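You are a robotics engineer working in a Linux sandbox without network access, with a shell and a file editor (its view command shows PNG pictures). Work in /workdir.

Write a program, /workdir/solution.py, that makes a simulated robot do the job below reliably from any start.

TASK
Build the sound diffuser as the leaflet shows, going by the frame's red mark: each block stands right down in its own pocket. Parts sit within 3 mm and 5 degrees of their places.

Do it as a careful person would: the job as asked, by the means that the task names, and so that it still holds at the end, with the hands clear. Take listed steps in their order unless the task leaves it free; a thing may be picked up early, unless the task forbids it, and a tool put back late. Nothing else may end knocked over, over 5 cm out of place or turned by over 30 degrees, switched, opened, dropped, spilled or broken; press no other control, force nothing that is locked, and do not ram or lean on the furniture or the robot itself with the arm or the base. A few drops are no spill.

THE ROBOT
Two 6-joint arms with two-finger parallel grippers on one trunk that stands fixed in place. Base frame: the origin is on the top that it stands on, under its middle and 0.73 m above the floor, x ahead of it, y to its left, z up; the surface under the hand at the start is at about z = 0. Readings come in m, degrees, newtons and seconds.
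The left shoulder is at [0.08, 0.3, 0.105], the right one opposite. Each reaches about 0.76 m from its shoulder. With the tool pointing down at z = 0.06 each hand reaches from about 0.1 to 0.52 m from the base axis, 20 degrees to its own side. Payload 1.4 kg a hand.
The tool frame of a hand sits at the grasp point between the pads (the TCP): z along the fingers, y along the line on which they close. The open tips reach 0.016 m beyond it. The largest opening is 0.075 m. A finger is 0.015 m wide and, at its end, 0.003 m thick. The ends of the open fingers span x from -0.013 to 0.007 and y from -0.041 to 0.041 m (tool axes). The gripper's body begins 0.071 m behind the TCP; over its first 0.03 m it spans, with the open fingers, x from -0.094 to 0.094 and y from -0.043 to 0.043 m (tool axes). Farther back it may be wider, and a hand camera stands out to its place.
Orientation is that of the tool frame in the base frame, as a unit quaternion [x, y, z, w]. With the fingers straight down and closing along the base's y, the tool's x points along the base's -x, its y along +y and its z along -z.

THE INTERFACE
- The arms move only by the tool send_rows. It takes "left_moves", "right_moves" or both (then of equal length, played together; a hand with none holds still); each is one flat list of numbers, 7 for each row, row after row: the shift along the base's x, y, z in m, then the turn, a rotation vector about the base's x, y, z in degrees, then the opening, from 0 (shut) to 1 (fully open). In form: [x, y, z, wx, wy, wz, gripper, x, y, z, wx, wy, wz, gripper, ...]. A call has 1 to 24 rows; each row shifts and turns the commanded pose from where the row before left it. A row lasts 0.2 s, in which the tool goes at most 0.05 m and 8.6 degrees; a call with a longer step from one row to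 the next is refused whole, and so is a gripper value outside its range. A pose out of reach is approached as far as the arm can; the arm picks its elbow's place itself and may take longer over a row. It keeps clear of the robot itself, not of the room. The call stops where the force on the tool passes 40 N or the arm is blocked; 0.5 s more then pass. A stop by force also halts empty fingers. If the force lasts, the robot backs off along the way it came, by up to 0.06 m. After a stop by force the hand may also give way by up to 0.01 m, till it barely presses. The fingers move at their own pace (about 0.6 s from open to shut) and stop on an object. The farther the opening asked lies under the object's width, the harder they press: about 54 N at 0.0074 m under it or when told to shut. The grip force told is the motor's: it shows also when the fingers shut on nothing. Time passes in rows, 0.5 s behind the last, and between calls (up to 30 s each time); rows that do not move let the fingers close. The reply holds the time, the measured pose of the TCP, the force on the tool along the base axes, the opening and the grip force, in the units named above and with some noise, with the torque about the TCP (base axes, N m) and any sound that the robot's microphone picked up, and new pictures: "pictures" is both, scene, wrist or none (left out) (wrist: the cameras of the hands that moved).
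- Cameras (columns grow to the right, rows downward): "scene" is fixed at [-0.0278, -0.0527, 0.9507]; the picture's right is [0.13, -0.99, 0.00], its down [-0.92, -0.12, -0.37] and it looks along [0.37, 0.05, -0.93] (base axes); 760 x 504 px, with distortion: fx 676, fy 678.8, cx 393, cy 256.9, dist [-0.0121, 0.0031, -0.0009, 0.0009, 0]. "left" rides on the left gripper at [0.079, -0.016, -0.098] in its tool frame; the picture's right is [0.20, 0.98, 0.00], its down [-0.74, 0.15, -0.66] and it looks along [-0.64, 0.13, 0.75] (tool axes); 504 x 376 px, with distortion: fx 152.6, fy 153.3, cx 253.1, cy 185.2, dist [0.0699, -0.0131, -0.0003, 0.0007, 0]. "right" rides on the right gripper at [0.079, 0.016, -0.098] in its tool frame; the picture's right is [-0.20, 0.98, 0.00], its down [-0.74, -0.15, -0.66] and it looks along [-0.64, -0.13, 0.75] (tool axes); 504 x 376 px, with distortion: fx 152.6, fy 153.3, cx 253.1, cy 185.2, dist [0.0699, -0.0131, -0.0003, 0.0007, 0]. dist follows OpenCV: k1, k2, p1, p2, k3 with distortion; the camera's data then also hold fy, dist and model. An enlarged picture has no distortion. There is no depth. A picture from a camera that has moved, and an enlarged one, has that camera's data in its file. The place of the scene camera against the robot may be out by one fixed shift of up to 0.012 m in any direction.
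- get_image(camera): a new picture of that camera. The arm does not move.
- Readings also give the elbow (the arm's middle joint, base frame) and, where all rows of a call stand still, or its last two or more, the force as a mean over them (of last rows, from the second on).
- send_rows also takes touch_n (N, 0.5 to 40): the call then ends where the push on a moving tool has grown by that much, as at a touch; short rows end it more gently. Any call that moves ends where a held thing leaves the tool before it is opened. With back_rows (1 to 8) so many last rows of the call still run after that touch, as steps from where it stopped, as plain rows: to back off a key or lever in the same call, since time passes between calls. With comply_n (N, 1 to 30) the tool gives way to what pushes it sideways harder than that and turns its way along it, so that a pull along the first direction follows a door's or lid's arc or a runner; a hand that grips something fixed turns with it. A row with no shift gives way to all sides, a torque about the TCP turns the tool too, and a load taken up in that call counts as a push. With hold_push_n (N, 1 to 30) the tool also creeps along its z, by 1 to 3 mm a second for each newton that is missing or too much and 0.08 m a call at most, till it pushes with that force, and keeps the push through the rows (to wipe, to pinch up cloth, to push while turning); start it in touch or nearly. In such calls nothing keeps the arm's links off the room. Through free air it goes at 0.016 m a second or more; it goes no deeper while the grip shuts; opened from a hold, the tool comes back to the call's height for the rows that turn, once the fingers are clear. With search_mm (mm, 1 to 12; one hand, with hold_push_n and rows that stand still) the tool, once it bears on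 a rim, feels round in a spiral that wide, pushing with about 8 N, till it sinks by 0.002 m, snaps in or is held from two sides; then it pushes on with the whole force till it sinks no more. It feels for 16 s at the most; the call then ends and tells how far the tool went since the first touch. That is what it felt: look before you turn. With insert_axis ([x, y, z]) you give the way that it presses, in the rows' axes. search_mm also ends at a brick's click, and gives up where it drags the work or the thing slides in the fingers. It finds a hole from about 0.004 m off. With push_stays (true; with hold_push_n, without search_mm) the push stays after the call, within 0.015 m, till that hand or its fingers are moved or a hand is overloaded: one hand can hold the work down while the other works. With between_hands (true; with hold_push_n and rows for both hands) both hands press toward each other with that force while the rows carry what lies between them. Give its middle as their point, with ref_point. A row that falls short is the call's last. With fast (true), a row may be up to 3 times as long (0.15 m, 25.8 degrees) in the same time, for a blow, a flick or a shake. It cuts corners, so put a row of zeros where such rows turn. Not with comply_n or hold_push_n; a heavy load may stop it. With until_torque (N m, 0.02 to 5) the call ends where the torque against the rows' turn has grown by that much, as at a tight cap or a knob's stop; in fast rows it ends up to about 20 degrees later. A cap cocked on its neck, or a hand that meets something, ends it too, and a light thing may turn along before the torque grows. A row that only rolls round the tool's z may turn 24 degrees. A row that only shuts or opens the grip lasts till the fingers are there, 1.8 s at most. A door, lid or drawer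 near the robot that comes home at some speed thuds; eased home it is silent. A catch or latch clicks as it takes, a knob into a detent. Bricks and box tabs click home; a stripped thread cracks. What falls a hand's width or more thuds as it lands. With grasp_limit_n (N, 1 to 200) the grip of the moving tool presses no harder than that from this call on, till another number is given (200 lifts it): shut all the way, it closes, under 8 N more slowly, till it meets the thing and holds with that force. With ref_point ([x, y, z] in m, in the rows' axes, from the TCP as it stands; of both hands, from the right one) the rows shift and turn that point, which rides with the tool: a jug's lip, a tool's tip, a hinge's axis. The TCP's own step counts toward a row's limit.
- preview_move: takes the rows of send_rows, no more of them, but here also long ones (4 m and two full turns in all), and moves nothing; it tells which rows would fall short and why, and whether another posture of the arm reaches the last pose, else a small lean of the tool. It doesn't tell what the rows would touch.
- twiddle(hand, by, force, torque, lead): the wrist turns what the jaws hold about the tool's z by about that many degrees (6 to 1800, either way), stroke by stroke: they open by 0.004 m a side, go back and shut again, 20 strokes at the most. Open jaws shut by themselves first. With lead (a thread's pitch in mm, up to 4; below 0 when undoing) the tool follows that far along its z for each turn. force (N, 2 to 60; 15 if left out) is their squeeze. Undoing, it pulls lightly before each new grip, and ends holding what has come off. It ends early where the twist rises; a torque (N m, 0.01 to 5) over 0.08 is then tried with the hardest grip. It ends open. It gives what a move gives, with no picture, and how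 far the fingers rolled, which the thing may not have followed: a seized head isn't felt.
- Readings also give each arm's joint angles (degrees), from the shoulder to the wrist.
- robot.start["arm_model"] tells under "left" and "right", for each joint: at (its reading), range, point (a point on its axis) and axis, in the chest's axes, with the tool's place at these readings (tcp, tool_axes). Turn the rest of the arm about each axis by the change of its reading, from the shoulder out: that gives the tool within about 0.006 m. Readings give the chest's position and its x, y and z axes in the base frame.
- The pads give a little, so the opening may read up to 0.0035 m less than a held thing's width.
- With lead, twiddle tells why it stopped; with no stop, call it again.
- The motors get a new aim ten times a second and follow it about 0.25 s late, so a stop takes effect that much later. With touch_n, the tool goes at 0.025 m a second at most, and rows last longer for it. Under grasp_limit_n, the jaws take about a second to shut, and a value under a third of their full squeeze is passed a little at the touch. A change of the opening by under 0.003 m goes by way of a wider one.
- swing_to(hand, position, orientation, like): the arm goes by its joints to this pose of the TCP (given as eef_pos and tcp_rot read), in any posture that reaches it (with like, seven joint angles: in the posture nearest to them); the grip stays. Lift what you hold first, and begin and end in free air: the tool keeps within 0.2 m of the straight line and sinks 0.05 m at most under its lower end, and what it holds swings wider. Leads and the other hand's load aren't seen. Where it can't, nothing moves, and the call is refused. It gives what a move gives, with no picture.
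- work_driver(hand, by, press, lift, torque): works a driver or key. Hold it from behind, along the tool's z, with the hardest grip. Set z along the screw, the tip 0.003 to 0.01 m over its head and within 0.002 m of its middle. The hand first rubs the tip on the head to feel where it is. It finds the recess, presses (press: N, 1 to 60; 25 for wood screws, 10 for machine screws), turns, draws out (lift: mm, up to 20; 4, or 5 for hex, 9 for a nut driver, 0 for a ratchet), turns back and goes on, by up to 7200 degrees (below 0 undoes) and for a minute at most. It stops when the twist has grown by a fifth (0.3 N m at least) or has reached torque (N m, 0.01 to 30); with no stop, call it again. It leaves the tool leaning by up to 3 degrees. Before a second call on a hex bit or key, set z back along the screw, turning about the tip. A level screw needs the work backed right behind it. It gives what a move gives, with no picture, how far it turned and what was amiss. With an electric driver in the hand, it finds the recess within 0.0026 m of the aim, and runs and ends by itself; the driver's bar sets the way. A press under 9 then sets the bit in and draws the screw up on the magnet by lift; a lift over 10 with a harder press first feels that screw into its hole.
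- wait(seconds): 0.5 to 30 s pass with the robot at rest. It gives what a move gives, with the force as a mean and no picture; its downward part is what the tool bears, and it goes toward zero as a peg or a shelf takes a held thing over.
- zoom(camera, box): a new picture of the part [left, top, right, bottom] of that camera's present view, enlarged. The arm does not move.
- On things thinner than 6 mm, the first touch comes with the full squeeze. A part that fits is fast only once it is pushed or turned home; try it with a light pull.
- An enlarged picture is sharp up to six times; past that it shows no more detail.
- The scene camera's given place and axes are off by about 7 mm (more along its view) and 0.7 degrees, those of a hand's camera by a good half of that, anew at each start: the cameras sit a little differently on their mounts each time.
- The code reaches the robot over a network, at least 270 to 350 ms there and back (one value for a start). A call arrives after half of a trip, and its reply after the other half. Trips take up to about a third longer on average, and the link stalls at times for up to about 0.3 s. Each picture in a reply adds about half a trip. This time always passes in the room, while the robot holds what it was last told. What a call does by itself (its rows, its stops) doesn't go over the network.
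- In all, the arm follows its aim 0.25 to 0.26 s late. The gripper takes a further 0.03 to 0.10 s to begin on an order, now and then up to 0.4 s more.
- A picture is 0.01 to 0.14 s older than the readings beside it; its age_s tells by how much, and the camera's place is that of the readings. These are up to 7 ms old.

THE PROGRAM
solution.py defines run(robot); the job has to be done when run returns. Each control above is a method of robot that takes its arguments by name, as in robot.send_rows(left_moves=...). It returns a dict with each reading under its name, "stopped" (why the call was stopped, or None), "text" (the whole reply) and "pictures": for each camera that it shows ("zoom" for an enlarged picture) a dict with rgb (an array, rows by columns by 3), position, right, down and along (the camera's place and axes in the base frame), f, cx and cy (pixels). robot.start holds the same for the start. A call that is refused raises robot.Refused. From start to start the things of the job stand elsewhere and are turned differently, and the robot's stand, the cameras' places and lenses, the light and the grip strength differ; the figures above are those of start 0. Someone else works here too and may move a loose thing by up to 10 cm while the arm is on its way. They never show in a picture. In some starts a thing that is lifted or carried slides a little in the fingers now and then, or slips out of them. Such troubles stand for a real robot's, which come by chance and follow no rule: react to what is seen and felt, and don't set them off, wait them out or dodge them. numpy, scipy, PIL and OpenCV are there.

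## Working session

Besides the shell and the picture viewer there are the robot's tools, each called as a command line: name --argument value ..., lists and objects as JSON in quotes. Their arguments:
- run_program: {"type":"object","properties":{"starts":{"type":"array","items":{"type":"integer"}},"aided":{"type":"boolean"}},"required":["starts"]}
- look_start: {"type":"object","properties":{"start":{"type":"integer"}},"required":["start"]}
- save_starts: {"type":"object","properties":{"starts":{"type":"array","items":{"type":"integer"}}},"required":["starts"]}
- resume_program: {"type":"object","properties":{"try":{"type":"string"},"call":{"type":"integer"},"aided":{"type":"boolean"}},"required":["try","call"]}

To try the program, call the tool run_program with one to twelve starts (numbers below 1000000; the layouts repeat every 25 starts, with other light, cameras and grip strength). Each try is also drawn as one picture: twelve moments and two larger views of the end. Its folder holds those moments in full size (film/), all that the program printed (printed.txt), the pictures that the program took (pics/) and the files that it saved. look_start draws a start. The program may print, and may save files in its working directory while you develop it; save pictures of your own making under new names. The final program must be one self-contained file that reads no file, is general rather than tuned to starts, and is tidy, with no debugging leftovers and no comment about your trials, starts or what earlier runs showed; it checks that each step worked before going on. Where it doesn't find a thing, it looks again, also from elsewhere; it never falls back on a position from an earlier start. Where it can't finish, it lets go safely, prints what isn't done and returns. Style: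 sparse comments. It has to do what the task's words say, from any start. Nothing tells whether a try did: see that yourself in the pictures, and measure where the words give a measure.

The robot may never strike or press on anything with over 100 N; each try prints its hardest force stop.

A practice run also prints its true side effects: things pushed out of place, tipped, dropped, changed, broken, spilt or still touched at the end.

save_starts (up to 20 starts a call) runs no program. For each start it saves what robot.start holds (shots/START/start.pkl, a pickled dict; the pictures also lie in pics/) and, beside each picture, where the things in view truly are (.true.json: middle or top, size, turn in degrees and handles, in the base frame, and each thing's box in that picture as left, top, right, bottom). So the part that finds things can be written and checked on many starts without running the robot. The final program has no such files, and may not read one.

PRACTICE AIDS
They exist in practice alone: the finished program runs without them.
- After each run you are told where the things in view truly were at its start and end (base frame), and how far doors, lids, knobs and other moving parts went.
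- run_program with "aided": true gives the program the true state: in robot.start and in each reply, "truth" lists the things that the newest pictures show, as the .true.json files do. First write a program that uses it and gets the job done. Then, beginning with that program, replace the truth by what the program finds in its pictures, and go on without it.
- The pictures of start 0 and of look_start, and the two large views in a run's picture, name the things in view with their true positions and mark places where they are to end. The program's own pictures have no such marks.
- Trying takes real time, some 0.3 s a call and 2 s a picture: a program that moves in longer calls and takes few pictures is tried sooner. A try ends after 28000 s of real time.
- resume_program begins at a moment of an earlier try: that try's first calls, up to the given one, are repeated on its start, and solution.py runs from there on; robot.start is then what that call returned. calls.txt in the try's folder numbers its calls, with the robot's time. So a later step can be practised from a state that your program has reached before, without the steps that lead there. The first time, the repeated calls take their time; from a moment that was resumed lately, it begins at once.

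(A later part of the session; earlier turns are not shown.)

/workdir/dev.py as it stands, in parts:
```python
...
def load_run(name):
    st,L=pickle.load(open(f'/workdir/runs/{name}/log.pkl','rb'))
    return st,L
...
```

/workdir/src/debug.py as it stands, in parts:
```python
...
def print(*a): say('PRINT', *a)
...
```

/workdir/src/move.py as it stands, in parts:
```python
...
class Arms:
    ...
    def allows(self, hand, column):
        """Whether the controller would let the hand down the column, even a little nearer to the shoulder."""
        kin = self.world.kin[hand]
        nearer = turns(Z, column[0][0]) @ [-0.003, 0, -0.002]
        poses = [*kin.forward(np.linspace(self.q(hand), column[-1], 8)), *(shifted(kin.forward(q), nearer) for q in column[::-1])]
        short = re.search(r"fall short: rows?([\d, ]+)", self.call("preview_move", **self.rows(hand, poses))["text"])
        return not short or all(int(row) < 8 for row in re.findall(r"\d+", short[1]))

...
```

```bash
cd /workdir && cat src/world.py src/debug.py
```

```text
# ---------------------------------------------------------------- what is known

SLACK, IN_POCKET = spread(0.25, 0.9), spread([0.2, 0.2, 1], [0.5, 0.5, 0.2])
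PARK = {"left": np.array([15, -15, 85, 80, 0, 0]) * RAD, "right": np.array([-15, -15, 85, 80, 0, 0]) * RAD}
SURE, SEEN, GONE, MARGIN = 0.75, 0.45, 0.3, 0.08
HERE = np.eye(4)


class Trouble(Exception):
    """A step did not work out; the work goes on from a fresh look."""


class Thing:
    """T is the pose in the axes of the parent: the room, a hand's name or the frame."""

    def __init__(self, kind, index):
        self.kind, self.index = kind, index
        self.T, self.parent, self.pocket = HERE, None, None
        self.known = False
        self.score = self.failures = self.misses = 0


class World:
    """A Kalman filter over the arms' and cameras' errors and the poses of all things."""

    def __init__(self, start):
        self.kin = {h: Kinematics(start["arm_model"][h], np.array(start["chest position"])) for h in HANDS}
        self.reading = {h: read_pose(start, h) for h in HANDS}
        self.eye = {h: inv(self.reading[h]) @ camera_pose(start["pictures"][h]) for h in HANDS}
        self.tint = {camera: table_tint(pic["rgb"]) for camera, pic in start["pictures"].items()}
        self.size = 0
        self.joints, self.base, self.mount, self.slack = ({h: self.claim(n) for h in HANDS} for n in (5, 6, 6, 6))
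        self.mount["scene"] = self.claim(6)
        self.frame = Thing(FRAME, self.claim(6))
        self.blocks = [Thing(kind, self.claim(6)) for kind in range(4) for _ in range(4)]
        self.fingers = {h: Thing(FINGERS, self.claim(6)) for h in HANDS}
        self.leaflets, self.zones = [], []
        self.sightings, self.mishaps = {h: 0 for h in HANDS}, {h: [] for h in HANDS}
        self.x, self.P = np.zeros(self.size), np.zeros((self.size, self.size))
        self.restart(self.mount["scene"], spread(0.8, 10))
        for h in HANDS:
            self.restart(self.joints[h], np.array([0.5, 0.7, 2.5, 2.5, 2.2]) * RAD)
            self.restart(self.base[h], spread(0.8, [9, 7, 6]))
            self.restart(self.mount[h], spread(0.45, [3, 3, 5]))
            self.set(self.fingers[h], np.eye(4), spread(0.4, 0.5), h)

    def claim(self, n):
        self.size += n
        return np.arange(self.size - n, self.size)

    def restart(self, index, sigma):
        self.P[index], self.P[:, index] = 0, 0
        self.P[index, index] = np.square(sigma)

    def loosen(self, thing, sigma):
        self.P[thing.index, thing.index] += np.square(sigma)

    def set(self, thing, T, sigma, parent=None, pocket=None):
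        thing.T, thing.parent, thing.known, thing.pocket = T, parent, True, pocket
        self.x[thing.index] = 0
        self.restart(thing.index, sigma)

    def forget(self, thing):
        """Its last place is kept as a hint for the search."""
        self.set(thing, self.pose(thing), spread(0, 0))
        thing.known = False

    def things(self):
        return [t for t in [self.frame] + self.blocks if t.known]

    def load(self, hand):
        return next((b for b in self.blocks if b.parent == hand), None)

    def parked(self, hand):
        return apart(self.reading[hand], self.kin[hand].forward(PARK[hand]))[0] < 0.03

    def calibrated(self, hand):
        return self.sightings[hand] >= 2

    def foot(self, hand):
        return np.r_[self.kin[hand].base, 0]

    def stand(self, hand):
        return nudged(np.eye(4), self.x[self.base[hand]], self.foot(hand))

    def tool_at(self, hand, q):
        """The true pose of the tool at these motor angles."""
        return self.stand(hand) @ self.kin[hand].forward(q + np.r_[0, self.x[self.joints[hand]]])

    def angles(self, hand, T, room=2 * RAD):
        """The motor angles that bring the tool to T, or None."""
        kin = self.kin[hand]
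        q = kin.inverse(inv(self.stand(hand)) @ T)
        q[1:] -= self.x[self.joints[hand]]
        return q if kin.room(q) >= room else None

    def tool(self, hand, reading=None):
        q = self.kin[hand].inverse(self.reading[hand] if reading is None else reading)
        return nudged(self.tool_at(hand, q), self.x[self.slack[hand]])

    def motor_pose(self, hand, T):
        """The reading at which the tool would truly be at T, near the present posture."""
        q = self.angles(hand, nudged(T, -self.x[self.slack[hand]]), -RAD)
        if q is None:
            raise Trouble("out of reach")
        return self.kin[hand].forward(q)

    def mounted(self, hand):
        return self.eye[hand] @ nudged(np.eye(4), self.x[self.mount[hand]])

    def camera(self, pic):
        if pic.camera == "scene":
            return nudged(pic.told, self.x[self.mount["scene"]])
        return self.tool(pic.camera, pic.reading) @ self.mounted(pic.camera)

    def local(self, thing):
        return nudged(thing.T, self.x[thing.index])

    def pose(self, thing):
        if thing.parent is None:
            return self.local(thing)
        return (self.tool(thing.parent) if thing.parent in HANDS else self.pose(thing.parent)) @ self.local(thing)

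    def depends(self, item):
        """The entries of the state that a hand, the scene camera or a thing hangs on."""
        if item is None:
            return np.zeros(0, int)
        if item in HANDS:
            return np.r_[self.joints[item], self.base[item], self.slack[item], self.mount[item]]
        return self.mount[item] if item == "scene" else np.r_[item.index, self.depends(item.parent)]

    def solids(self, without=()):
        return ([(FINE[t.kind].boxes, self.pose(t)) for t in self.things() if t not in without]
                + [(LEAFLET[None], T) for T in self.leaflets])

    def corners(self, block):
        return apply(self.pose(block), CORNERS * FINE[block.kind].bounds[1])

    def rests(self, kind, T):
        """Whether a block could be at T: in touch with something, but not sunk into it."""
        solids = self.solids()

        def room(pts):
            return min(pts[:, Z].min(), *(box_distance(pts[:, None], S, boxes.transpose(1, 0, 2)).min()
                                          for boxes, S in solids))

        return room(apply(T, np.r_[0.75 * block_points(kind), [[0, 0, 0]]])) > 0 and room(apply(T, block_points(kind))) < 0.007

    def vacant(self, kind):
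        taken = [b.pocket for b in self.blocks]
        return [(r, c) for r in range(4) for c in range(4) if PATTERN[r][c] == kind and (r, c) not in taken]

    def stands_in(self, block, pocket):
        T = inv(self.pose(self.frame) @ pocket_pose(*pocket)) @ self.pose(block)
        return np.linalg.norm(T[:2, 3]) < 0.008 and -0.012 < T[Z, 3] < 0.006 and abs(T[2, 2]) > math.cos(9 * RAD)

    def count_in(self, block):
        """Takes a block that is found in a pocket of its kind as placed."""
        for pocket in self.vacant(block.kind) * (block.pocket is None):
            if self.stands_in(block, pocket):
                self.set(block, pocket_pose(*pocket), IN_POCKET, self.frame, pocket)

    def new_posture(self, hand):
        """Forgets the play that the joints had at the last posture."""
        self.x[self.slack[hand]] = 0
        self.restart(self.slack[hand], SLACK)

    def link(self, pic, thing):
        """How the thing seems to turn and shift in the picture with each entry of the state."""
        T, A = self.pose(thing), np.zeros((6, self.size))
        for i in np.union1d(self.depends(pic.camera), self.depends(thing)):
            self.x[i] += 1e-6
            S = pic.T @ inv(self.camera(pic)) @ self.pose(thing)
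            self.x[i] -= 1e-6
            D = S[:3, :3] @ T[:3, :3].T
            A[:, i] = np.r_[D[2, 1], D[0, 2], D[1, 0], S[:3, 3] - T[:3, 3]] / 1e-6
        return A

    def trial(self, pic, thing, P, solids):
        """The score, the share in view, and the state and its doubt after a fit that starts from the doubt P."""
        held, before = thing.parent == pic.camera, self.x.copy()
        for _ in range(2):
            T, A = self.pose(thing), self.link(pic, thing)
            doubt = A @ P @ A.T + 1e-12 * np.eye(6)
            agreement, nudge, H, pull = pic.fit(thing.kind, T, doubt, solids, held)
            score, shown = pic.judge(thing.kind, nudged(T, nudge), solids, held)
            gain = P @ A.T @ np.linalg.inv(np.eye(6) + H @ doubt)
            self.x = self.x + gain @ pull
            pic.T = self.camera(pic)
            if score < GONE or np.abs(nudge / spread(1, 5)).max() < 1:
                break
        x, self.x, P = self.x, before, P - gain @ H @ A @ P
        pic.T = self.camera(pic)
        return agreement, score, shown, x, (P + P.T) / 2

    def sight(self, pic, thing, upsets=(), least=SEEN):
        """Fits the thing to the picture and learns from it; upsets tell how far it may have been shifted.
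        True if it is seen, False if it is not there, None if the picture cannot tell."""
        solids = [] if thing.kind == FINGERS else self.solids([thing])
        pic.T, thing.score = self.camera(pic), 0
        glimpse = 0.08 if thing is self.frame else 0.15
        if pic.judge(thing.kind, self.pose(thing), solids, thing.parent == pic.camera)[1] < glimpse:
            return None
        best = self.trial(pic, thing, self.P, solids)
        for upset in upsets:
            if best[0] < SURE:
                P = self.P.copy()
                P[thing.index, thing.index] += np.square(upset)
                other = self.trial(pic, thing, P, solids)
                if other[0] > best[0] + MARGIN and other[1] > max(least + MARGIN, best[1] - 0.02) and other[2] > 0.25:
                    best = other
        _, thing.score, shown, x, P = best
        if thing.score < least or shown < glimpse:
            return False if thing.score < GONE and shown > 0.6 else None
        self.x, self.P = x, P
        pic.T = self.camera(pic)
        return True


def read_pose(reply, hand):
    return pose(Rotation.from_quat(reply[hand + "_tcp_rot"]).as_matrix(), reply[hand + "_eef_pos"])


# ---- dev only
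import pickle as _pk, time as _tm, traceback as _tb, copy as _cp
_LOG = []; _TXT = []; _run = run; _print = print
def print(*a): say('PRINT', *a)
def say(*a): _TXT.append(' '.join(str(x) for x in a))
def _r(v, k=1000, n=1): return np.round(np.asarray(v) * k, n).tolist()
def _wrap(cls, name, after=None, before=None):
    f = getattr(cls, name)
    def g(self, *a, **k):
        if before: before(self, *a, **k)
        try: r = f(self, *a, **k)
        except Trouble as e:
            if not getattr(e, 'said', 0): say('!! Trouble in', name, e); e.said = 1
            raise
        if after: after(self, r, *a, **k)
        return r
    setattr(cls, name, g)
class _Spy:
    def __init__(s, r): s.r = r; s.start = r.start; s.Refused = r.Refused; s.n = 0; s.truth = None; s.time = 0
    def __getattr__(s, name):
        def f(**k):
            r = getattr(s.r, name)(**k); s.n += 1; s.time = r.get('time', s.time)
            if r.get('truth'): s.truth = r['truth']
            d = {a: b for a, b in r.items() if a != 'pictures'}
            for c, p in (r.get('pictures') or {}).items():
                d['pic'] = dict(p, rgb=cv2.imencode('.jpg', np.ascontiguousarray(p['rgb']), [cv2.IMWRITE_JPEG_QUALITY, 97, cv2.IMWRITE_JPEG_SAMPLING_FACTOR, cv2.IMWRITE_JPEG_SAMPLING_FACTOR_444])[1])
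            _LOG.append(('call', s.n, name, k, d))
            return r
        return f
def _name(w, t): return 'frame' if t is w.frame else 'fingers' if t.kind == FINGERS else f'b{w.blocks.index(t)}'
def _snap(w): return dict(x=w.x.copy(), P=w.P.astype('f4'), things=[(t.T, 'frame' if t.parent is w.frame else t.parent, t.known, t.pocket) for t in [w.frame] + w.blocks], leaflets=list(w.leaflets), zones=list(w.zones), reading=dict(w.reading), sightings=dict(w.sightings))
_S = {}
def _b_sight(w, pic, t, *a, **k): _S['trials'] = []; _S['rel'] = inv(w.camera(pic)) @ w.pose(t)
def _a_sight(w, r, pic, t, *a, **k):
    C = w.camera(pic); T = w.pose(t); B = C @ _S['rel']
    if r is False or t.parent in HANDS or t is w.frame or (r and (t.score < .6 or apart(T, B)[0] > .0025)): say('      see', _name(w, t), r, *_S['trials'], _r(T[:3, 3] - B[:3, 3]), _r(rotvec(T[:3, :3] @ B[:3, :3].T), 1 / RAD))
_wrap(World, 'sight', _a_sight, _b_sight)
def _foot(w):
    for b in w.blocks:
        if b.known and b.parent in HANDS and w.frame.known:
            T = inv(w.pose(w.frame)) @ w.pose(b); p = apply(T, [0, 0, -np.sign(T[2, 2]) * LENGTHS[b.kind] / 2])
            if np.abs(p[:2]).max() < .1: return f'foot {_r([wrap(p[0] - PITCH / 2, PITCH), wrap(p[1] - PITCH / 2, PITCH), p[2] - FLOOR], n=2)} tilt {_r(T[:2, 2], 1 / RAD)} yaw {wrap(yaw_of(T), math.pi / 2) / RAD:.1f}'
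    return ''
def _a_send(a, r, hand, poses, **k):
    kin = a.world.kin[hand]; qa = kin.inverse(poses[-1])
    _LOG.append(('send', a.robot.n, hand, qa, a.q(hand), r))
    say(f'  #{a.robot.n} t{a.robot.time:.0f}', hand[0], len(poses), k or '', 'TOUCH' if r and 'changed by as much' in r else (r or '')[:110], 'tcp', _r(a.world.tool(hand)[:3, 3], n=0), 'miss', _r(a.world.reading[hand][:3, 3] - poses[-1][:3, 3]), 'F', a.reply[hand + '_ft_force'], 'gap', a.gap(hand), _foot(a.world))
_wrap(Arms, 'send', _a_send)
def _a_look(a, r, hand, pts):
    _LOG.append(('look', a.robot.n, hand, _snap(a.world), a.gap(hand))); say(f'  #{a.robot.n} look', hand[0], 'f', round(r.f), 'drift', _r(a.world.reading[hand][:3, 3] - read_pose(a.reply, hand)[:3, 3]))
_wrap(Arms, 'look', _a_look)
def _b_pick(j, hand, s, *a):
    _LOG.append(('pick', j.arms.robot.n, hand, _snap(j.world)))
    say('PICK', hand, _name(j.world, s.anchor), _r(s.pose(j.world)[:3, 3], n=0), 'lean', round(math.degrees(math.atan2(s.hold[0, 2], -s.hold[2, 2]))), 'q', _r(s.q, 1 / RAD, 0), 'cost', round(s.cost, 1), f'cpu {_tm.process_time():.0f}')
_wrap(Job, 'pick', None, _b_pick)
def _a_slide(j, r, hand, s, e):
    say('SLID', s.anchor.known, _r(j.world.pose(s.anchor)[:3, 3], n=0))
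_wrap(Job, 'slide', _a_slide, lambda j, hand, s, e: (_b_pick(j, hand, s), say('SLIDE to', _r(e.pose(j.world)[:3, 3], n=0))))
_wrap(Job, 'place', None, lambda j, hand, s, *a: say('PLACE', s.pocket or _r(s.pose(j.world)[:3, 3], n=0), 'q', _r(s.q, 1 / RAD, 0), 'cost', round(s.cost, 1)))
_wrap(Job, 'sight_load', lambda j, r, hand, *a: say('    =>', _foot(j.world), 'held', _r(j.world.local(j.world.load(hand))[:3, 3])))
def _a_seated(w, r, b, pocket):
    T = inv(w.pose(w.frame) @ pocket_pose(*pocket)) @ w.pose(b)
    if np.linalg.norm(T[:2, 3]) < .02: say('SEATED', _name(w, b), r, _r(T[:3, 3]), _r(T[:2, 2], 1 / RAD))
_wrap(World, 'stands_in', _a_seated)
def _a_trial(w, r, *a): _S['trials'].append(f'{r[0]:.2f}/{r[1]:.2f}')
_wrap(World, 'trial', _a_trial)
class _Late(Exception): pass
_T0 = _tm.time(); _LIMIT = 1800
def _b_step(j):
    if _tm.time() - _T0 > _LIMIT: raise _Late()
_wrap(Job, 'step', None, _b_step)
def _b_detour(j, blocks):
    _LOG.append(('detour', j.arms.robot.n, None, _snap(j.world), j.spots, j.bare)); say('DETOUR', [(_name(j.world, b), _r(j.world.pose(b)[:3, 3], n=0)) for b in blocks])
_wrap(Job, 'detour', lambda j, r, *a: say('   detour', r and _name(j.world, r[1].anchor)), _b_detour)
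_wrap(Lookout, 'search', None, lambda j, pics, near=None, *a: say('SEARCH', near))
_wrap(Lookout, 'find_frame', None, lambda j, *a: say('FIND FRAME', a))
_wrap(World, 'forget', None, lambda w, t: say('FORGET', _name(w, t), _r(w.pose(t)[:3, 3], n=0)))
_wrap(Lookout, 'find_blocks', lambda j, r, *a, **k: say('FOUND', sum(b.known for b in j.world.blocks), 'leaflets', [_r(T[:2, 3], n=0) for T in j.world.leaflets]))
_wrap(Lookout, 'travel')
_init = Lookout.__init__
def _i(s, r): _init(s, r); _S['job'] = s
Lookout.__init__ = _i
def run(robot):
    spy = _Spy(robot); t = _tm.time()
    try: _run(spy)
    except Exception: say(_tb.format_exc()); _print(_tb.format_exc()[-200:])
    w = _S['job'].world
    _LOG.append(('end', spy.n, None, _snap(w)))
    _print('seated', sum(bool(b.pocket) for b in w.blocks), 'calls', spy.n, 'sim', spy.time, 'real', round(_tm.time() - t), 'cpu', round(_tm.process_time()), 'troubles', [l[6:60] for l in _TXT if l.startswith('PRINT') and 'sixteen' not in l][:5])
    open('log.txt', 'w').write('\n'.join(_TXT) + '\n')
    _pk.dump((robot.start, _LOG), open('log.pkl', 'wb'))
```

```bash
cd /workdir && cat src/kin.py src/model.py; cat dev.py; cat tro.sh
```

```text
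import itertools
import math
import re

import cv2
import numpy as np
from scipy.spatial import KDTree
from scipy.spatial.transform import Rotation

RAD = math.pi / 180
HANDS = ("left", "right")
X, Y, Z = range(3)
RANDOM = np.random.default_rng(0)


# ---------------------------------------------------------------- poses

def pose(R=None, p=(0, 0, 0)):
    R, p = np.eye(3) if R is None else R, np.asarray(p)
    T = np.zeros((R.shape[:-2] or p.shape[:-1]) + (4, 4))
    T[..., :3, :3], T[..., :3, 3], T[..., 3, 3] = R, p, 1
    return T


def inv(T):
    return pose(T[:3, :3].T, -T[:3, :3].T @ T[:3, 3])


def apply(T, pts):
    return np.asarray(pts) @ T[:3, :3].T + T[:3, 3]


def rot(v):
    return cv2.Rodrigues(np.asarray(v, float))[0]


def rotvec(R):
    v = np.array([R[2, 1] - R[1, 2], R[0, 2] - R[2, 0], R[1, 0] - R[0, 1]]) / 2
    sine, cosine = np.linalg.norm(v), (R[0, 0] + R[1, 1] + R[2, 2] - 1) / 2
    if cosine < -0.9:
        return Rotation.from_matrix(R[:3, :3]).as_rotvec()
    return v * math.atan2(sine, cosine) / max(sine, 1e-15)


def turns(axis, angle):
    """Rotations about the x, y or z axis, for one angle or an array of them."""
    i, j = (axis + 1) % 3, (axis + 2) % 3
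    R = np.zeros(np.shape(angle) + (3, 3))
    R[..., axis, axis] = 1
    R[..., i, i] = R[..., j, j] = np.cos(angle)
    R[..., j, i] = np.sin(angle)
    R[..., i, j] = -R[..., j, i]
    return R


def shifted(T, d):
    return pose(T[:3, :3], T[:3, 3] + d)


def nudged(T, x, about=None):
    """T turned by x[:3] about its own origin, or the given point, and shifted by x[3:]."""
    about = T[:3, 3] if about is None else about
    R = rot(x[:3])
    return pose(R @ T[:3, :3], R @ (T[:3, 3] - about) + about + x[3:])


def nudge_all(T, xs):
    out = np.tile(T, (len(xs), 1, 1))
    out[:, :3, :3] = Rotation.from_rotvec(xs[:, :3]).as_matrix() @ T[:3, :3]
    out[:, :3, 3] += xs[:, 3:]
    return out


def yaw_of(T):
    return math.atan2(T[1, 0], T[0, 0])


def wrap(a, period=2 * math.pi):
    return (a + period / 2) % period - period / 2


def tool_axes(yaw, lean):
    """Fingers down, closing across the heading yaw, the tips leaning ahead by lean."""
    return turns(Z, yaw) @ turns(Y, math.pi - lean)


def blend(A, B, t):
    return pose(rot(t * rotvec(B[:3, :3] @ A[:3, :3].T)) @ A[:3, :3], A[:3, 3] + t * (B[:3, 3] - A[:3, 3]))


def apart(A, B):
    return np.linalg.norm(A[:3, 3] - B[:3, 3]), np.linalg.norm(rotvec(A[:3, :3] @ B[:3, :3].T))


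# ---------------------------------------------------------------- arm kinematics

class Kinematics:
    """Joints: base yaw, three pitches, the wrist's side tilt and its roll."""
    LOW = np.array([-140, -88, 2, -88, -88, -118]) * RAD
    HIGH = np.array([140, 118, 175, 88, 88, 118]) * RAD

    def __init__(self, model, chest):
        pts = np.array(model["point"]) + chest
        at = np.array(model["at"]) * RAD
        axes = np.array(model["tool_axes"])
        self.base = pts[0, :2]
        self.offset = np.linalg.norm(pts[1, :2] - self.base)
        self.height = pts[1, 2]
        self.upper = np.linalg.norm(pts[3] - pts[1])
        fore = pts[4] - pts[3]
        self.fore = np.linalg.norm(fore)
        self.bend = math.acos(fore[2] / self.fore) - at[1] - at[3]
        side = np.array(model["axis"][5])
        wrist = pts[5] + side * ((pts[6] - pts[5]) @ side)
        self.neck = np.linalg.norm(wrist - pts[4])
        self.tcp = axes @ (np.array(model["tcp"]) + chest - wrist) * [1, 0, 1]

    def links(self, q):
        """Shoulder, elbow, the forearm's end and the wrist's centre."""
        angles = np.cumsum(q[..., :4] * [0, 1, 1, 1], -1) + [0, 0, self.bend, 0]
        lengths = np.array([0, self.upper, self.fore, self.neck])
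        r = self.offset + np.cumsum(lengths * np.sin(angles), -1)
        z = self.height + np.cumsum(lengths * np.cos(angles), -1)
        return np.stack([self.base[0] + r * np.cos(q[..., :1]), self.base[1] + r * np.sin(q[..., :1]), z], -1)

    def forward(self, q):
        R = turns(Z, q[..., 0]) @ turns(Y, q[..., 1:4].sum(-1)) @ turns(X, q[..., 4]) @ turns(Z, q[..., 5])
        return pose(R, self.links(q)[..., 3, :] + R @ self.tcp)

    def inverse(self, T):
        """Out of reach, the elbow comes out straight."""
        R = T[:3, :3]
        w = T[:3, 3] - R @ self.tcp
        dx, dy = w[0] - self.base[0], w[1] - self.base[1]
        yaw = math.atan2(dy, dx)
        M = turns(Z, -yaw) @ R
        pitch = math.atan2(M[0, 2], M[2, 2]) % (2 * math.pi)
        r = math.hypot(dx, dy) - self.offset - self.neck * math.sin(pitch)
        z = w[2] - self.height - self.neck * math.cos(pitch)
        c = (r * r + z * z - self.upper ** 2 - self.fore ** 2) / (2 * self.upper * self.fore)
        c = min(1, max(-1, c))
        elbow = math.acos(c)
        lift = math.atan2(r, z) - math.atan2(self.fore * math.sin(elbow), self.upper + self.fore * c)
        elbow -= self.bend
        return np.array([yaw, lift, elbow, pitch - lift - elbow,
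                         -math.asin(min(1, max(-1, M[1, 2]))), math.atan2(M[1, 0], M[1, 1])])

    def room(self, q):
        """The least room that any joint has left; the elbow is kept from straightening."""
        return min((q - self.LOW).min(), (self.HIGH - q).min(), q[2] + self.bend - 12 * RAD)


# ---------------------------------------------------------------- the parts

SIDE, ROUNDING = 0.042, 0.0015
LENGTHS = (0.030, 0.055, 0.080, 0.105)
NAMES = ("short", "medium", "long", "extra long")
CREAM, TEAL, ORANGE, BROWN, BLACK, RED, STRIP, PAPER, TABLE = range(9)
# The leaflet's view from above: the far row first, left to right, the red mark nearest.
PATTERN = ((ORANGE, CREAM, BROWN, TEAL),
           (BROWN, TEAL, ORANGE, CREAM),
           (CREAM, BROWN, TEAL, ORANGE),
           (TEAL, ORANGE, CREAM, BROWN))
PITCH, WALL, INNER, OUTER = 0.0465, 0.003, 0.0915, 0.1035
FLOOR, STRIP_TOP, RIM, MARK = 0.018, 0.0315, 0.032, 0.0465
AXES = np.eye(3)


class Shape:
    """Solid boxes, and points on edges and faces with the colour that each should show."""

    def __init__(self, boxes, edges, faces):
        self.boxes = np.array(boxes, float)
        self.at, self.along, self.n1, self.n2, self.colour, self.crease, self.line = map(np.array, zip(*edges))
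        self.face_at, self.face_normal, self.face_colour = map(np.array, zip(*faces))
        self.points = np.r_[self.at, self.face_at]
        self.share = 1 / np.bincount(self.line)[self.line]
        self.bounds = np.array([self.boxes[:, 0].min(0), self.boxes[:, 1].max(0)])
        self.radius = np.linalg.norm(self.boxes, axis=2).max()


def block_shape(kind, spacing, spots):
    half = np.array([SIDE, SIDE, LENGTHS[kind]]) / 2
    edges, faces, line = [], [], 0
    for k in range(3):
        a, b = AXES[k - 1], AXES[k - 2]
        n = max(2, round(2 * half[k] / spacing))
        for s, t in ((1, 1), (1, -1), (-1, 1), (-1, -1)):
            line += 1
            for u in (np.arange(n) + 0.5) / n * 2 - 1:
                edges.append(((s * a + t * b + 0.9 * u * AXES[k]) * half, AXES[k], s * a, t * b, kind, True, line))
        faces += [((s * a + t * b + side * AXES[k]) * half, side * AXES[k], kind)
                  for s in spots for t in spots for side in (1, -1)]
    return Shape([[-half, half]], edges, faces)


def frame_shape(per_pocket):
    """The origin is on the table under the middle; the red mark is on the -x side."""
    up = AXES[2]
    boxes, edges, faces, line = [[[-OUTER, -OUTER, 0], [OUTER, OUTER, FLOOR]]], [], [], 0
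    steps = ((np.arange(per_pocket) + 0.5) / per_pocket - 0.5) * 0.8
    spots = [(j - 1.5 + t) * PITCH for j in range(4) for t in steps]
    for a, b in ((AXES[0], AXES[1]), (AXES[1], AXES[0])):
        for k in (-1, 0, 1):
            middle, half = a * k * PITCH, a * WALL / 2 + b * INNER
            boxes.append([middle - half, middle + half + up * STRIP_TOP])
            for s in (1, -1):
                for z, n2 in ((STRIP_TOP, up), (FLOOR, -up)):
                    line += 1
                    edges += [(middle + a * s * WALL / 2 + b * t + up * z, b, a * s, n2, STRIP, False, line)
                              for t in spots]
        for s in (1, -1):
            middle, half = a * s * (INNER + OUTER) / 2, a * (OUTER - INNER) / 2 + b * OUTER
            boxes.append([middle - half, middle + half + up * RIM])
            line += 2
            for t in spots:
                marked = a[0] * s < 0 and abs(t) < MARK
                edges.append((a * s * OUTER + b * t + up * RIM, b, a * s, up, RED if marked else BLACK, False, line))
                edges.append((a * s * OUTER + b * t, b, a * s, -up, BLACK, False, line - 1))
                faces.append((middle + b * t + up * RIM, up, RED if marked else BLACK))
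    faces += [(np.array([(i - 1.5) * PITCH, (j - 1.5) * PITCH, FLOOR]), up, BLACK)
              for i in range(4) for j in range(4)]
    return Shape(boxes, edges, faces)


# A leaflet and its stand: x out of its back, z up its face from the middle of its lower edge.
LEAFLET, LEAFLET_LEAN = np.array([[0, -0.21, 0], [0.15, 0.21, 0.297]]), 30 * RAD


def pocket_pose(row, col):
    """Where the block of this pocket stands, in the frame's axes."""
    return pose(None, [(1.5 - row) * PITCH, (1.5 - col) * PITCH, FLOOR + LENGTHS[PATTERN[row][col]] / 2])


def hidden_by(boxes, T, eye, pts):
    """Which points have one of the boxes between them and the eye."""
    p = (pts - T[:3, 3]) @ T[:3, :3]
    ray = (eye - T[:3, 3]) @ T[:3, :3] - p
    ray = np.where(np.abs(ray) < 1e-9, 1e-9, ray)[:, None]
    a = (boxes[:, 0] + 2e-4 - p[:, None]) / ray
    b = (boxes[:, 1] - 2e-4 - p[:, None]) / ray
    enter, leave = np.minimum(a, b).max(2), np.maximum(a, b).min(2)
    return ((enter < leave) & (leave > 0) & (enter < 1)).any(1)


# ---------------------------------------------------------------- the hand's shape, in tool axes

OPENING, FINGER_BACK = 0.075, 0.007
# A finger's cross-sections in mm: z, the edge that faces away from the camera, the thickness.
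FINGER = np.array([[16, -7.2, 2.1], [8, -14.4, 3.8], [0, -20.8, 4.6], [-10, -27.3, 6.3], [-20, -33.9, 10.2],
                   [-30, -41.2, 14.5], [-40, -62, 18], [-56, -99, 24], [-71, -99, 24]]) / 1000


def finger_corners(gap, side):
    return np.array([[x, side * (gap / 2 + y), z] for z, front, thick in FINGER
                     for x in (front, FINGER_BACK) for y in (0, thick)])


def fingers_shape():
    """The outline of the open fingers as the hand's camera sees them."""
    x, y, z = AXES
    edges, faces = [], []
    for side in (1, -1):
        corners = finger_corners(OPENING + 0.001, side).reshape(-1, 4, 3)[:6]
        for line, (nodes, out) in enumerate(((corners[:, 0], -side * y), (corners[:, 3], side * y))):
            for a, b in zip(nodes, nodes[1:]):
                edges += [(a + t * (b - a), (b - a) / np.linalg.norm(b - a), x - z + out, z - x + out, BLACK, False,
                           3 * (side + 1) + line) for t in (0.17, 0.5, 0.83)]
        edges += [(corners[0, 2:].mean(0), y, x, z - x / 2, BLACK, False, 3 * (side + 1) + 2)] * 2
        faces += [((c[0] + c[3]) / 2, x, BLACK) for c in corners[1:]]
    return Shape([[-0.04 * np.ones(3), -0.04 * np.ones(3)]], edges, faces)


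FRAME, FINGERS = 4, 5
FINE = [block_shape(k, 0.004, (-0.8, -0.3, 0.3, 0.8)) for k in range(4)] + [frame_shape(5), fingers_shape()]
COARSE = [block_shape(k, 0.012, (-0.55, 0.55)) for k in range(4)] + [frame_shape(2), fingers_shape()]


def hand_points(hand, gap):
    """Points on the hand's skin, each with a radius."""
    pts = []
    for z in (0.016, 0.01, 0.004, -0.003, -0.01, -0.018, -0.026, -0.034, -0.042, -0.049, -0.056, -0.07):
        front, thick = (np.interp(-z, -FINGER[:, 0], FINGER[:, k]) for k in (1, 2))
        for x in np.linspace(front, FINGER_BACK, 2 if z > -0.02 else 3 if z > -0.05 else 6):
            pts += [(x, s * (gap / 2 + y), z, 0) for s in (1, -1) for y in (0, thick + 0.001)]
    pts += [(x, y, -0.083, 0.012) for x in (-0.086, -0.058, -0.031, -0.004) for y in (-0.033, 0, 0.033)]
    pts += [(-0.05, 0, -0.105, 0.042), (-0.044, 0, -0.145, 0.034)]
    y = -0.018 if hand == "left" else 0.018
    pts += [(0.089, y, -0.109, 0.018)] + [(0.089 - t, y * (1 - 7 * t), -0.109 - 0.13 * t, 0.008) for t in (0.03, 0.06)]
    return np.array(pts)


def block_points(kind):
    half = np.array([SIDE, SIDE, LENGTHS[kind]]) / 2
    return np.r_[COARSE[kind].at, CORNERS * half]


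def box_distance(pts, T, box):
    """Signed distances of points from a box."""
    d = np.abs((pts - T[:3, 3]) @ T[:3, :3] - (box[0] + box[1]) / 2) - (box[1] - box[0]) / 2
    return np.sqrt((np.maximum(d, 0) ** 2).sum(-1)) + np.minimum(d.max(-1), 0)
# dev: everything but the job
import pickle, json, time, glob, sys
for _f in ('kin','model','see','world','find','plan','move','job'): exec(compile(open(f'/workdir/src/{_f}.py').read(),_f,'exec'))
np.set_printoptions(precision=3,suppress=True,linewidth=220)
KN={'short block':0,'medium block':1,'long block':2,'extra long block':3,'diffuser frame':4}
def bodies_of(things):
    return [(KN[t['name']],pose(turns(Z,(t['yaw']+90)*RAD),[*t['centre'][:2],0 if 'frame' in t['name'] else t['centre'][2]])) for t in things if t['name'] in KN]
def montage(ims,cols,path,scale=1.0):
    h=max(i.shape[0] for i in ims); w=max(i.shape[1] for i in ims)
    M=np.zeros(((len(ims)+cols-1)//cols*h,cols*w,3),np.uint8)
    for k,i in enumerate(ims): M[k//cols*h:k//cols*h+i.shape[0],k%cols*w:k%cols*w+i.shape[1]]=i
    if scale!=1: M=cv2.resize(M,None,fx=scale,fy=scale,interpolation=cv2.INTER_AREA)
    cv2.imwrite(path,M[...,::-1])
def draw(P,bodies,z=1,mask=True):
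    im=cv2.resize(P.rgb,None,fx=z,fy=z,interpolation=cv2.INTER_CUBIC)
    if mask: cv2.drawContours(im,cv2.findContours(cv2.resize(P.usable.astype('u1'),None,fx=z,fy=z),cv2.RETR_LIST,cv2.CHAIN_APPROX_NONE)[0],-1,(255,0,255),1)
    sol=[(FINE[k].boxes,T) for k,T in bodies]
    for k,T in bodies:
        pts=apply(T,FINE[k].at); px,d=P.project(pts[P.unhidden(pts,sol)])
        for u in px[(d>.02)&(np.abs(px).max(1)<2000)]: cv2.circle(im,tuple(int(v) for v in ((u+.5)*z-.5)*16),10,(0,255,0) if k<5 else (0,0,255),-1,cv2.LINE_AA,4)
    return im
def mkpic(w,h,p,reading,gap):
    return Picture(p,h,w.tint[h]) if h=='scene' else Picture(p,h,w.tint[h],reading,inv(w.mounted(h)),gap)
def load_run(name):
    st,L=pickle.load(open(f'/workdir/runs/{name}/log.pkl','rb'))
    return st,L
def restore(st,snap):
    w=World(st); w.x=snap['x'].copy(); w.P=snap['P'].astype(float); w.P=(w.P+w.P.T)/2; w.leaflets=snap['leaflets']; w.zones=snap['zones']; w.reading=dict(snap['reading']); w.sightings=dict(snap['sightings'])
    for t,(T,par,known,pocket) in zip([w.frame]+w.blocks,snap['things']):
        t.T,t.parent,t.known,t.pocket=T,w.frame if par=='frame' else par,known,pocket
    return w
def rawpic(L,n):
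    p=dict([l for l in L if l[0]=='call' and l[1]==n][0][4]['pic']); p['rgb']=cv2.imdecode(p['rgb'],1); return p
def at_look(st,L,n):
    l=[l for l in L if l[0]=='look' and l[1]==n][0]; w=restore(st,l[3]); P=mkpic(w,l[2],rawpic(L,n),w.reading[l[2]],l[4]); P.T=w.camera(P); return w,P
def bodies(w): return [(t.kind,w.pose(t)) for t in w.things()]
def truth0(st,L):
    tr={}
    for t in st.get('truth') or []: tr[(t['name'],*np.round(t['centre'],2))]=t
    for l in L:
        if l[0]=='pick': break
        if l[0]=='call':
            for t in l[4].get('truth') or []: tr[(t['name'],*np.round(t['centre'],2))]=t
    return bodies_of(tr.values())
def job_at(name,k=-1,tag='detour'):
    st,L=load_run(name); l=[l for l in L if l[0]==tag][k]; w=restore(st,l[3])
    j=Job.__new__(Job); j.world=w; j.eyes=[]
    d=[l for l in L if l[0]=='detour']
    if d: j.spots,j.bare=d[0][4],d[0][5]
    class A:
        world=w
        def allows(s,h,c): return Planner(w,h,OPEN_GAP).own_room(np.array(c)).min()>0
        def q(s,h): return w.kin[h].inverse(w.reading[h])
    j.arms=A(); return j,w,st,L
def top(w,extra=(),c=(.35,.0),s=900,n=700):
    im=np.full((n,n,3),255,np.uint8)
    def P(p): return np.c_[n/2-(p[:,1]-c[1])*s,n/2-(p[:,0]-c[0])*s].astype(np.int32)
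    cols=[(220,200,120),(0,140,140),(230,110,20),(90,50,20),(60,60,60)]
    for T,b in [(T,LEAFLET) for T in w.leaflets]:
        q=apply(T,(b[0]+b[1])/2+CORNERS*(b[1]-b[0])/2); cv2.polylines(im,[cv2.convexHull(P(q[q[:,2]>-.01]))],1,(150,150,255),1)
    for t in w.things():
        b=FINE[t.kind].bounds; cv2.fillConvexPoly(im,cv2.convexHull(P(apply(w.pose(t),(b[0]+b[1])/2+CORNERS*(b[1]-b[0])/2))),cols[t.kind])
    for h in HANDS: cv2.circle(im,tuple(P(w.foot(h)[None])[0].tolist()),int(.036*s),(0,0,0),1)
    for pts in extra:
        for u,z in zip(P(pts),pts[:,2]): cv2.circle(im,tuple(u.tolist()),1,(255,int(np.clip(z*1500,0,255)),255) if z>.04 else (255,0,0),-1)
    return im
#!/bin/bash
for d in runs/$1_start*; do echo "== $d: $(grep -c '^PICK' $d/log.txt) picks, $(grep -c "'touch_n': 8" $d/log.txt) descents; $(grep '^PRINT' $d/log.txt | cut -c7-90 | sed 's/row [0-9]* ([a-z]* hand)//; s/the block //' | sort | uniq -c | sort -rn | awk '{$1=$1};1' | tr '\n' ';')"; done
```

```bash
cd /workdir && ls runs | tail -12; cat > t59.py <<'E'
exec(open('dev.py').read())
import collections
for d in sorted(glob.glob('runs/020_start*')):
    st,L=load_run(d.split('/')[1])
    C=collections.Counter()
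    for l in L:
        if l[0]=='call' and l[2]=='preview_move':
            t=l[4]['text']; t=re.sub(r'[-\d.]+','#',t); t=re.sub(r'(#, )+#','#..',t)
            C[t[:330]]+=1
    print(d)
    for t,n in C.most_common(7): print('   ',n,t.replace('\n',' | '))
E
python3 t59.py | cut -c1-380 | head -60
```

```text
019_start69
019_start72
020_start59
020_start60
020_start63
020_start65
020_start66
020_start67
020_start75
020_start77
020_start87
020_start94
runs/020_start59
    98 every row is in reach
    31 left hand would fall short: row #.. (row #: the arm would meet the other arm; short by # m and # degrees; no clear posture reaches the last pose from here; it does with the tool turned by [#..] degrees about the base axes)
    9 left hand would fall short: row #.. (row #: the arm would meet the other arm; short by # m and # degrees; no clear posture reaches the last pose from here)
    7 right hand would fall short: row #.. (row #: the arm would meet the other arm; short by # m and # degrees; no clear posture reaches the last pose from here; it does with the tool turned by [#..] degrees about the base axes)
    6 left hand would fall short: row #.. (row #: the arm would meet the other arm; short by # m and # degrees; another posture of the arm reaches the last pose)
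    1 left hand would fall short: row # (row #: the arm would meet the other arm; short by # m and # degrees; another posture of the arm reaches the last pose)
runs/020_start60
    81 every row is in reach
    24 right hand would fall short: row #.. (row #: the arm would meet the other arm; short by # m and # degrees; no clear posture reaches the last pose from here; it does with the tool turned by [#..] degrees about the base axes)
    21 left hand would fall short: row #.. (row #: the arm would meet the other arm; short by # m and # degrees; no clear posture reaches the last pose from here; it does with the tool turned by [#..] degrees about the base axes)
    3 left hand would fall short: row #.. (row #: the arm would meet the other arm; short by # m and # degrees; another posture of the arm reaches the last pose)
    2 left hand would fall short: row #.. (row #: the arm would meet the other arm; short by # m and # degrees; no clear posture reaches the last pose from here)
    2 right hand would fall short: row #.. (row #: the arm would meet the other arm; short by # m and # degrees; another posture of the arm reaches the last pose)
runs/020_start63
    1568 left hand would fall short: row #.. (row #: the arm would meet the other arm; short by # m and # degrees; another posture of the arm reaches the last pose)
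    903 left hand would fall short: row #.. (row #: the arm would meet the other arm; short by # m and # degrees; no clear posture reaches the last pose from here; it does with the tool turned by [#..] degrees about the base axes)
    167 every row is in reach
    141 left hand would fall short: row #.. (row #: the arm would meet the other arm; short by # m and # degrees; no clear posture reaches the last pose from here)
    6 left hand would fall short: row #.. (row #: the arm would meet the robot's body; short by # m and # degrees; no clear posture reaches the last pose from here; it does with the tool turned by [#..] degrees about the base axes)
runs/020_start65
    56 every row is in reach
    13 right hand would fall short: row #.. (row #: the arm would meet the other arm; short by # m and # degrees; no clear posture reaches the last pose from here; it does with the tool turned by [#..] degrees about the base axes)
    6 left hand would fall short: row #.. (row #: the arm would meet the other arm; short by # m and # degrees; no clear posture reaches the last pose from here; it does with the tool turned by [#..] degrees about the base axes)
    1 right hand would fall short: row #.. (row #: the arm would meet the other arm; short by # m and # degrees; no clear posture reaches the last pose from here)
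runs/020_start66
    100 every row is in reach
    43 right hand would fall short: row #.. (row #: the arm would meet the other arm; short by # m and # degrees; no clear posture reaches the last pose from here; it does with the tool turned by [#..] degrees about the base axes)
    17 left hand would fall short: row #.. (row #: the arm would meet the other arm; short by # m and # degrees; no clear posture reaches the last pose from here; it does with the tool turned by [#..] degrees about the base axes)
    9 right hand would fall short: row #.. (row #: the arm would meet the other arm; short by # m and # degrees; another posture of the arm reaches the last pose)
    3 left hand would fall short: row #.. (row #: the arm would meet the other arm; short by # m and # degrees; no clear posture reaches the last pose from here)
    3 left hand would fall short: row #.. (row #: the arm would meet the other arm; short by # m and # degrees; another posture of the arm reaches the last pose)
runs/020_start67
    74 every row is in reach
    53 right hand would fall short: row #.. (row #: the arm would meet the other arm; short by # m and # degrees; no clear posture reaches the last pose from here; it does with the tool turned by [#..] degrees about the base axes)
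    15 left hand would fall short: row #.. (row #: the arm would meet the other arm; short by # m and # degrees; another posture of the arm reaches the last pose)
    13 left hand would fall short: row #.. (row #: the arm would meet the other arm; short by # m and # degrees; no clear posture reaches the last pose from here; it does with the tool turned by [#..] degrees about the base axes)
    8 right hand would fall short: row #.. (row #: the arm would meet the other arm; short by # m and # degrees; another posture of the arm reaches the last pose)
    1 right hand would fall short: row # (row #: the arm would meet the other arm; short by # m and # degrees; no clear posture reaches the last pose from here; it does with the tool turned by [#..] degrees about the base axes)
runs/020_start75
    86 every row is in reach
    52 right hand would fall short: row #.. (row #: the arm would meet the other arm; short by # m and # degrees; no clear posture reaches the last pose from here; it does with the tool turned by [#..] degrees about the base axes)
    15 left hand would fall short: row #.. (row #: the arm would meet the robot's body; short by # m and # degrees; another posture of the arm reaches the last pose)
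    14 right hand would fall short: row #.. (row #: the arm would meet the other arm; short by # m and # degrees; another posture of the arm reaches the last pose)
    8 right hand would fall short: row #.. (row #: the arm would meet the other arm; short by # m and # degrees; no clear posture reaches the last pose from here)
    8 left hand would fall short: row # (row #: the arm would meet the robot's body; short by # m and # degrees; another posture of the arm reaches the last pose)
    3 left hand would fall short: row #.. (row #: the arm would meet the other arm; short by # m and # degrees; no clear posture reaches the last pose from here; it does with the tool turned by [#..] degrees about the base axes)
runs/020_start77
    116 every row is in reach
    66 left hand would fall short: row #.. (row #: the arm would meet the other arm; short by # m and # degrees; no clear posture reaches the last pose from here; it does with the tool turned by [#..] degrees about the base axes)
    58 left hand would fall short: row #.. (row #: the arm would meet the other arm; short by # m and # degrees; another posture of the arm reaches the last pose)
    46 right hand would fall short: row #.. (row #: the arm would meet the other arm; short by # m and # degrees; no clear posture reaches the last pose from here; it does with the tool turned by [#..] degrees about the base axes)
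    9 left hand would fall short: row # (row #: the arm would meet the robot's body; short by # m and # degrees; no clear posture reaches the last pose from here; it does with the tool turned by [#..] degrees about the base axes)
    7 right hand would fall short: row #.. (row #: the arm would meet the other arm; short by # m and # degrees; another posture of the arm reaches the last pose)
    7 right hand would fall short: row #.. (row #: the arm would meet the other arm; short by # m and # degrees; no clear posture reaches the last pose from here)
runs/020_start87
    91 left hand would fall short: row #.. (row #: the arm would meet the other arm; short by # m and # degrees; no clear posture reaches the last pose from here)
    81 left hand would fall short: row #.. (row #: the arm would meet the other arm; short by # m and # degrees; no clear posture reaches the last pose from here; it does with the tool turned by [#..] degrees about the base axes)
    77 every row is in reach
    40 right hand would fall short: row #.. (row #: the arm would meet the robot's body; short by # m and # degrees; no clear posture reaches the last pose from here; it does with the tool turned by [#..] degrees about the base axes)
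```

```bash
cd /workdir && grep -n -B12 -A6 "the arm falls short" runs/020_start75/log.txt | cut -c1-220 | head -60; grep -n -B12 -A8 "not made out" runs/020_start67/log.txt | cut -c1-220 | head -50
```

```text
308-  #310 look r f 377 drift [-0.4, 0.1, -0.3]
309-      see frame True 0.76/0.96 [-0.3, 0.1, 0.3] [-0.0, -0.2, -0.0]
310-SEATED b4 True [0.9, -0.4, -1.3] [0.3, -0.5]
311-DETOUR [('b5', [161.0, 287.0, 28.0])]
312-   detour b5
313-PICK left b5 [161.0, 287.0, 28.0] lean -19 q [19.0, -5.0, 136.0, 75.0, 0.0, -47.0] cost 0.6 cpu 36
314-SLIDE to [190.0, 224.0, 28.0]
315-  #314 t352 l 3   tcp [302.0, 358.0, 274.0] miss [0.0, -0.1, 0.0] F [-0.6, 0.1, 0.4] gap 0.055 
316-  #315 t356 r 17   tcp [298.0, -372.0, 282.0] miss [-0.7, -1.4, 2.9] F [0.0, 1.6, -2.8] gap 0.0493 
317-  #316 t359 l 14  out of reach tcp [171.0, 296.0, 94.0] miss [4.5, 1.2, 2.9] F [2.1, 0.2, 0.6] gap 0.055 
318-  #317 t360 l 3  out of reach tcp [170.0, 295.0, 94.0] miss [3.0, 1.1, 2.7] F [-0.1, -0.1, -0.1] gap 0.055 
319-  #318 t361 l 3  out of reach tcp [170.0, 295.0, 94.0] miss [3.0, 1.1, 2.7] F [0.5, -0.3, 0.8] gap 0.055 
320:!! Trouble in travel the arm falls short
321:PRINT medium block: the arm falls short
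322-  #319 t362 l 3   tcp [170.0, 295.0, 94.0] miss [-0.1, 0.0, 0.0] F [1.0, 0.4, 0.5] gap 0.055 
323-  #319 t362 l 1   tcp [170.0, 295.0, 94.0] miss [0.0, 0.0, 0.0] F [1.0, 0.4, 0.5] gap 0.055 
324-DETOUR [('b5', [161.0, 287.0, 28.0])]
325-   detour b5
326-PICK left b5 [161.0, 287.0, 28.0] lean 15 q [-14.0, -28.0, 138.0, 75.0, -17.0, -40.0] cost 0.2 cpu 41
327-SLIDE to [210.0, 244.0, 28.0]
154-SEATED b1 True [-0.1, -0.1, -0.3] [0.1, -0.0]
155-DETOUR [('b0', [293.0, 240.0, 15.0])]
156-   detour b0
157-PICK left b0 [293.0, 240.0, 15.0] lean 0 q [-6.0, -1.0, 127.0, 54.0, -0.0, -95.0] cost 1.7 cpu 23
158-  #126 t196 r 21   tcp [282.0, -355.0, 261.0] miss [0.3, 0.4, 1.2] F [1.6, 0.7, 0.6] gap 0.0488 
159-  #127 t200 l 17   tcp [294.0, 237.0, 94.0] miss [1.9, 1.3, 0.3] F [0.4, 0.7, 0.0] gap 0.0549 
160-  #128 look l f 298 drift [0.4, -0.6, 0.3]
161-      see frame None [0.0, 0.0, 0.0] [0.0, 0.0, 0.0]
162-  #129 t202 l 4   tcp [288.0, 234.0, 63.0] miss [-4.3, -1.3, -1.1] F [-1.2, 0.3, -0.1] gap 0.0549 
163-  #130 look l f 608 drift [0.6, -0.2, 0.1]
164-      see frame None [0.0, 0.0, 0.0] [-0.0, 0.0, -0.0]
165-FORGET b0 [293.0, 240.0, 15.0]
166:!! Trouble in pick the block is not made out
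167:PRINT short block: the block is not made out
168-  #131 t205 l 3   tcp [288.0, 234.0, 64.0] miss [-0.7, 0.2, -0.1] F [0.2, -0.9, 0.0] gap 0.0549 
169-  #132 t207 l 8   tcp [289.0, 235.0, 123.0] miss [1.4, 0.5, -1.0] F [-0.5, -0.1, -0.5] gap 0.0549 
170-SEARCH [0.29255542 0.24017429 0.01495211]
171-  #134 t218 l 46   tcp [286.0, 185.0, 175.0] miss [-0.3, 1.4, 0.6] F [0.4, -1.1, 0.8] gap 0.0549 
172-  #135 look l f 303 drift [-0.3, 0.4, -0.1]
173-      see frame None [-0.0, 0.0, 0.0] [-0.0, -0.0, -0.0]
174-  #136 t221 l 9   tcp [360.0, 197.0, 186.0] miss [0.8, -1.9, 2.0] F [-0.3, -0.6, 0.5] gap 0.0549 
175-  #137 look l f 343 drift [0.7, 0.6, -0.3]
```

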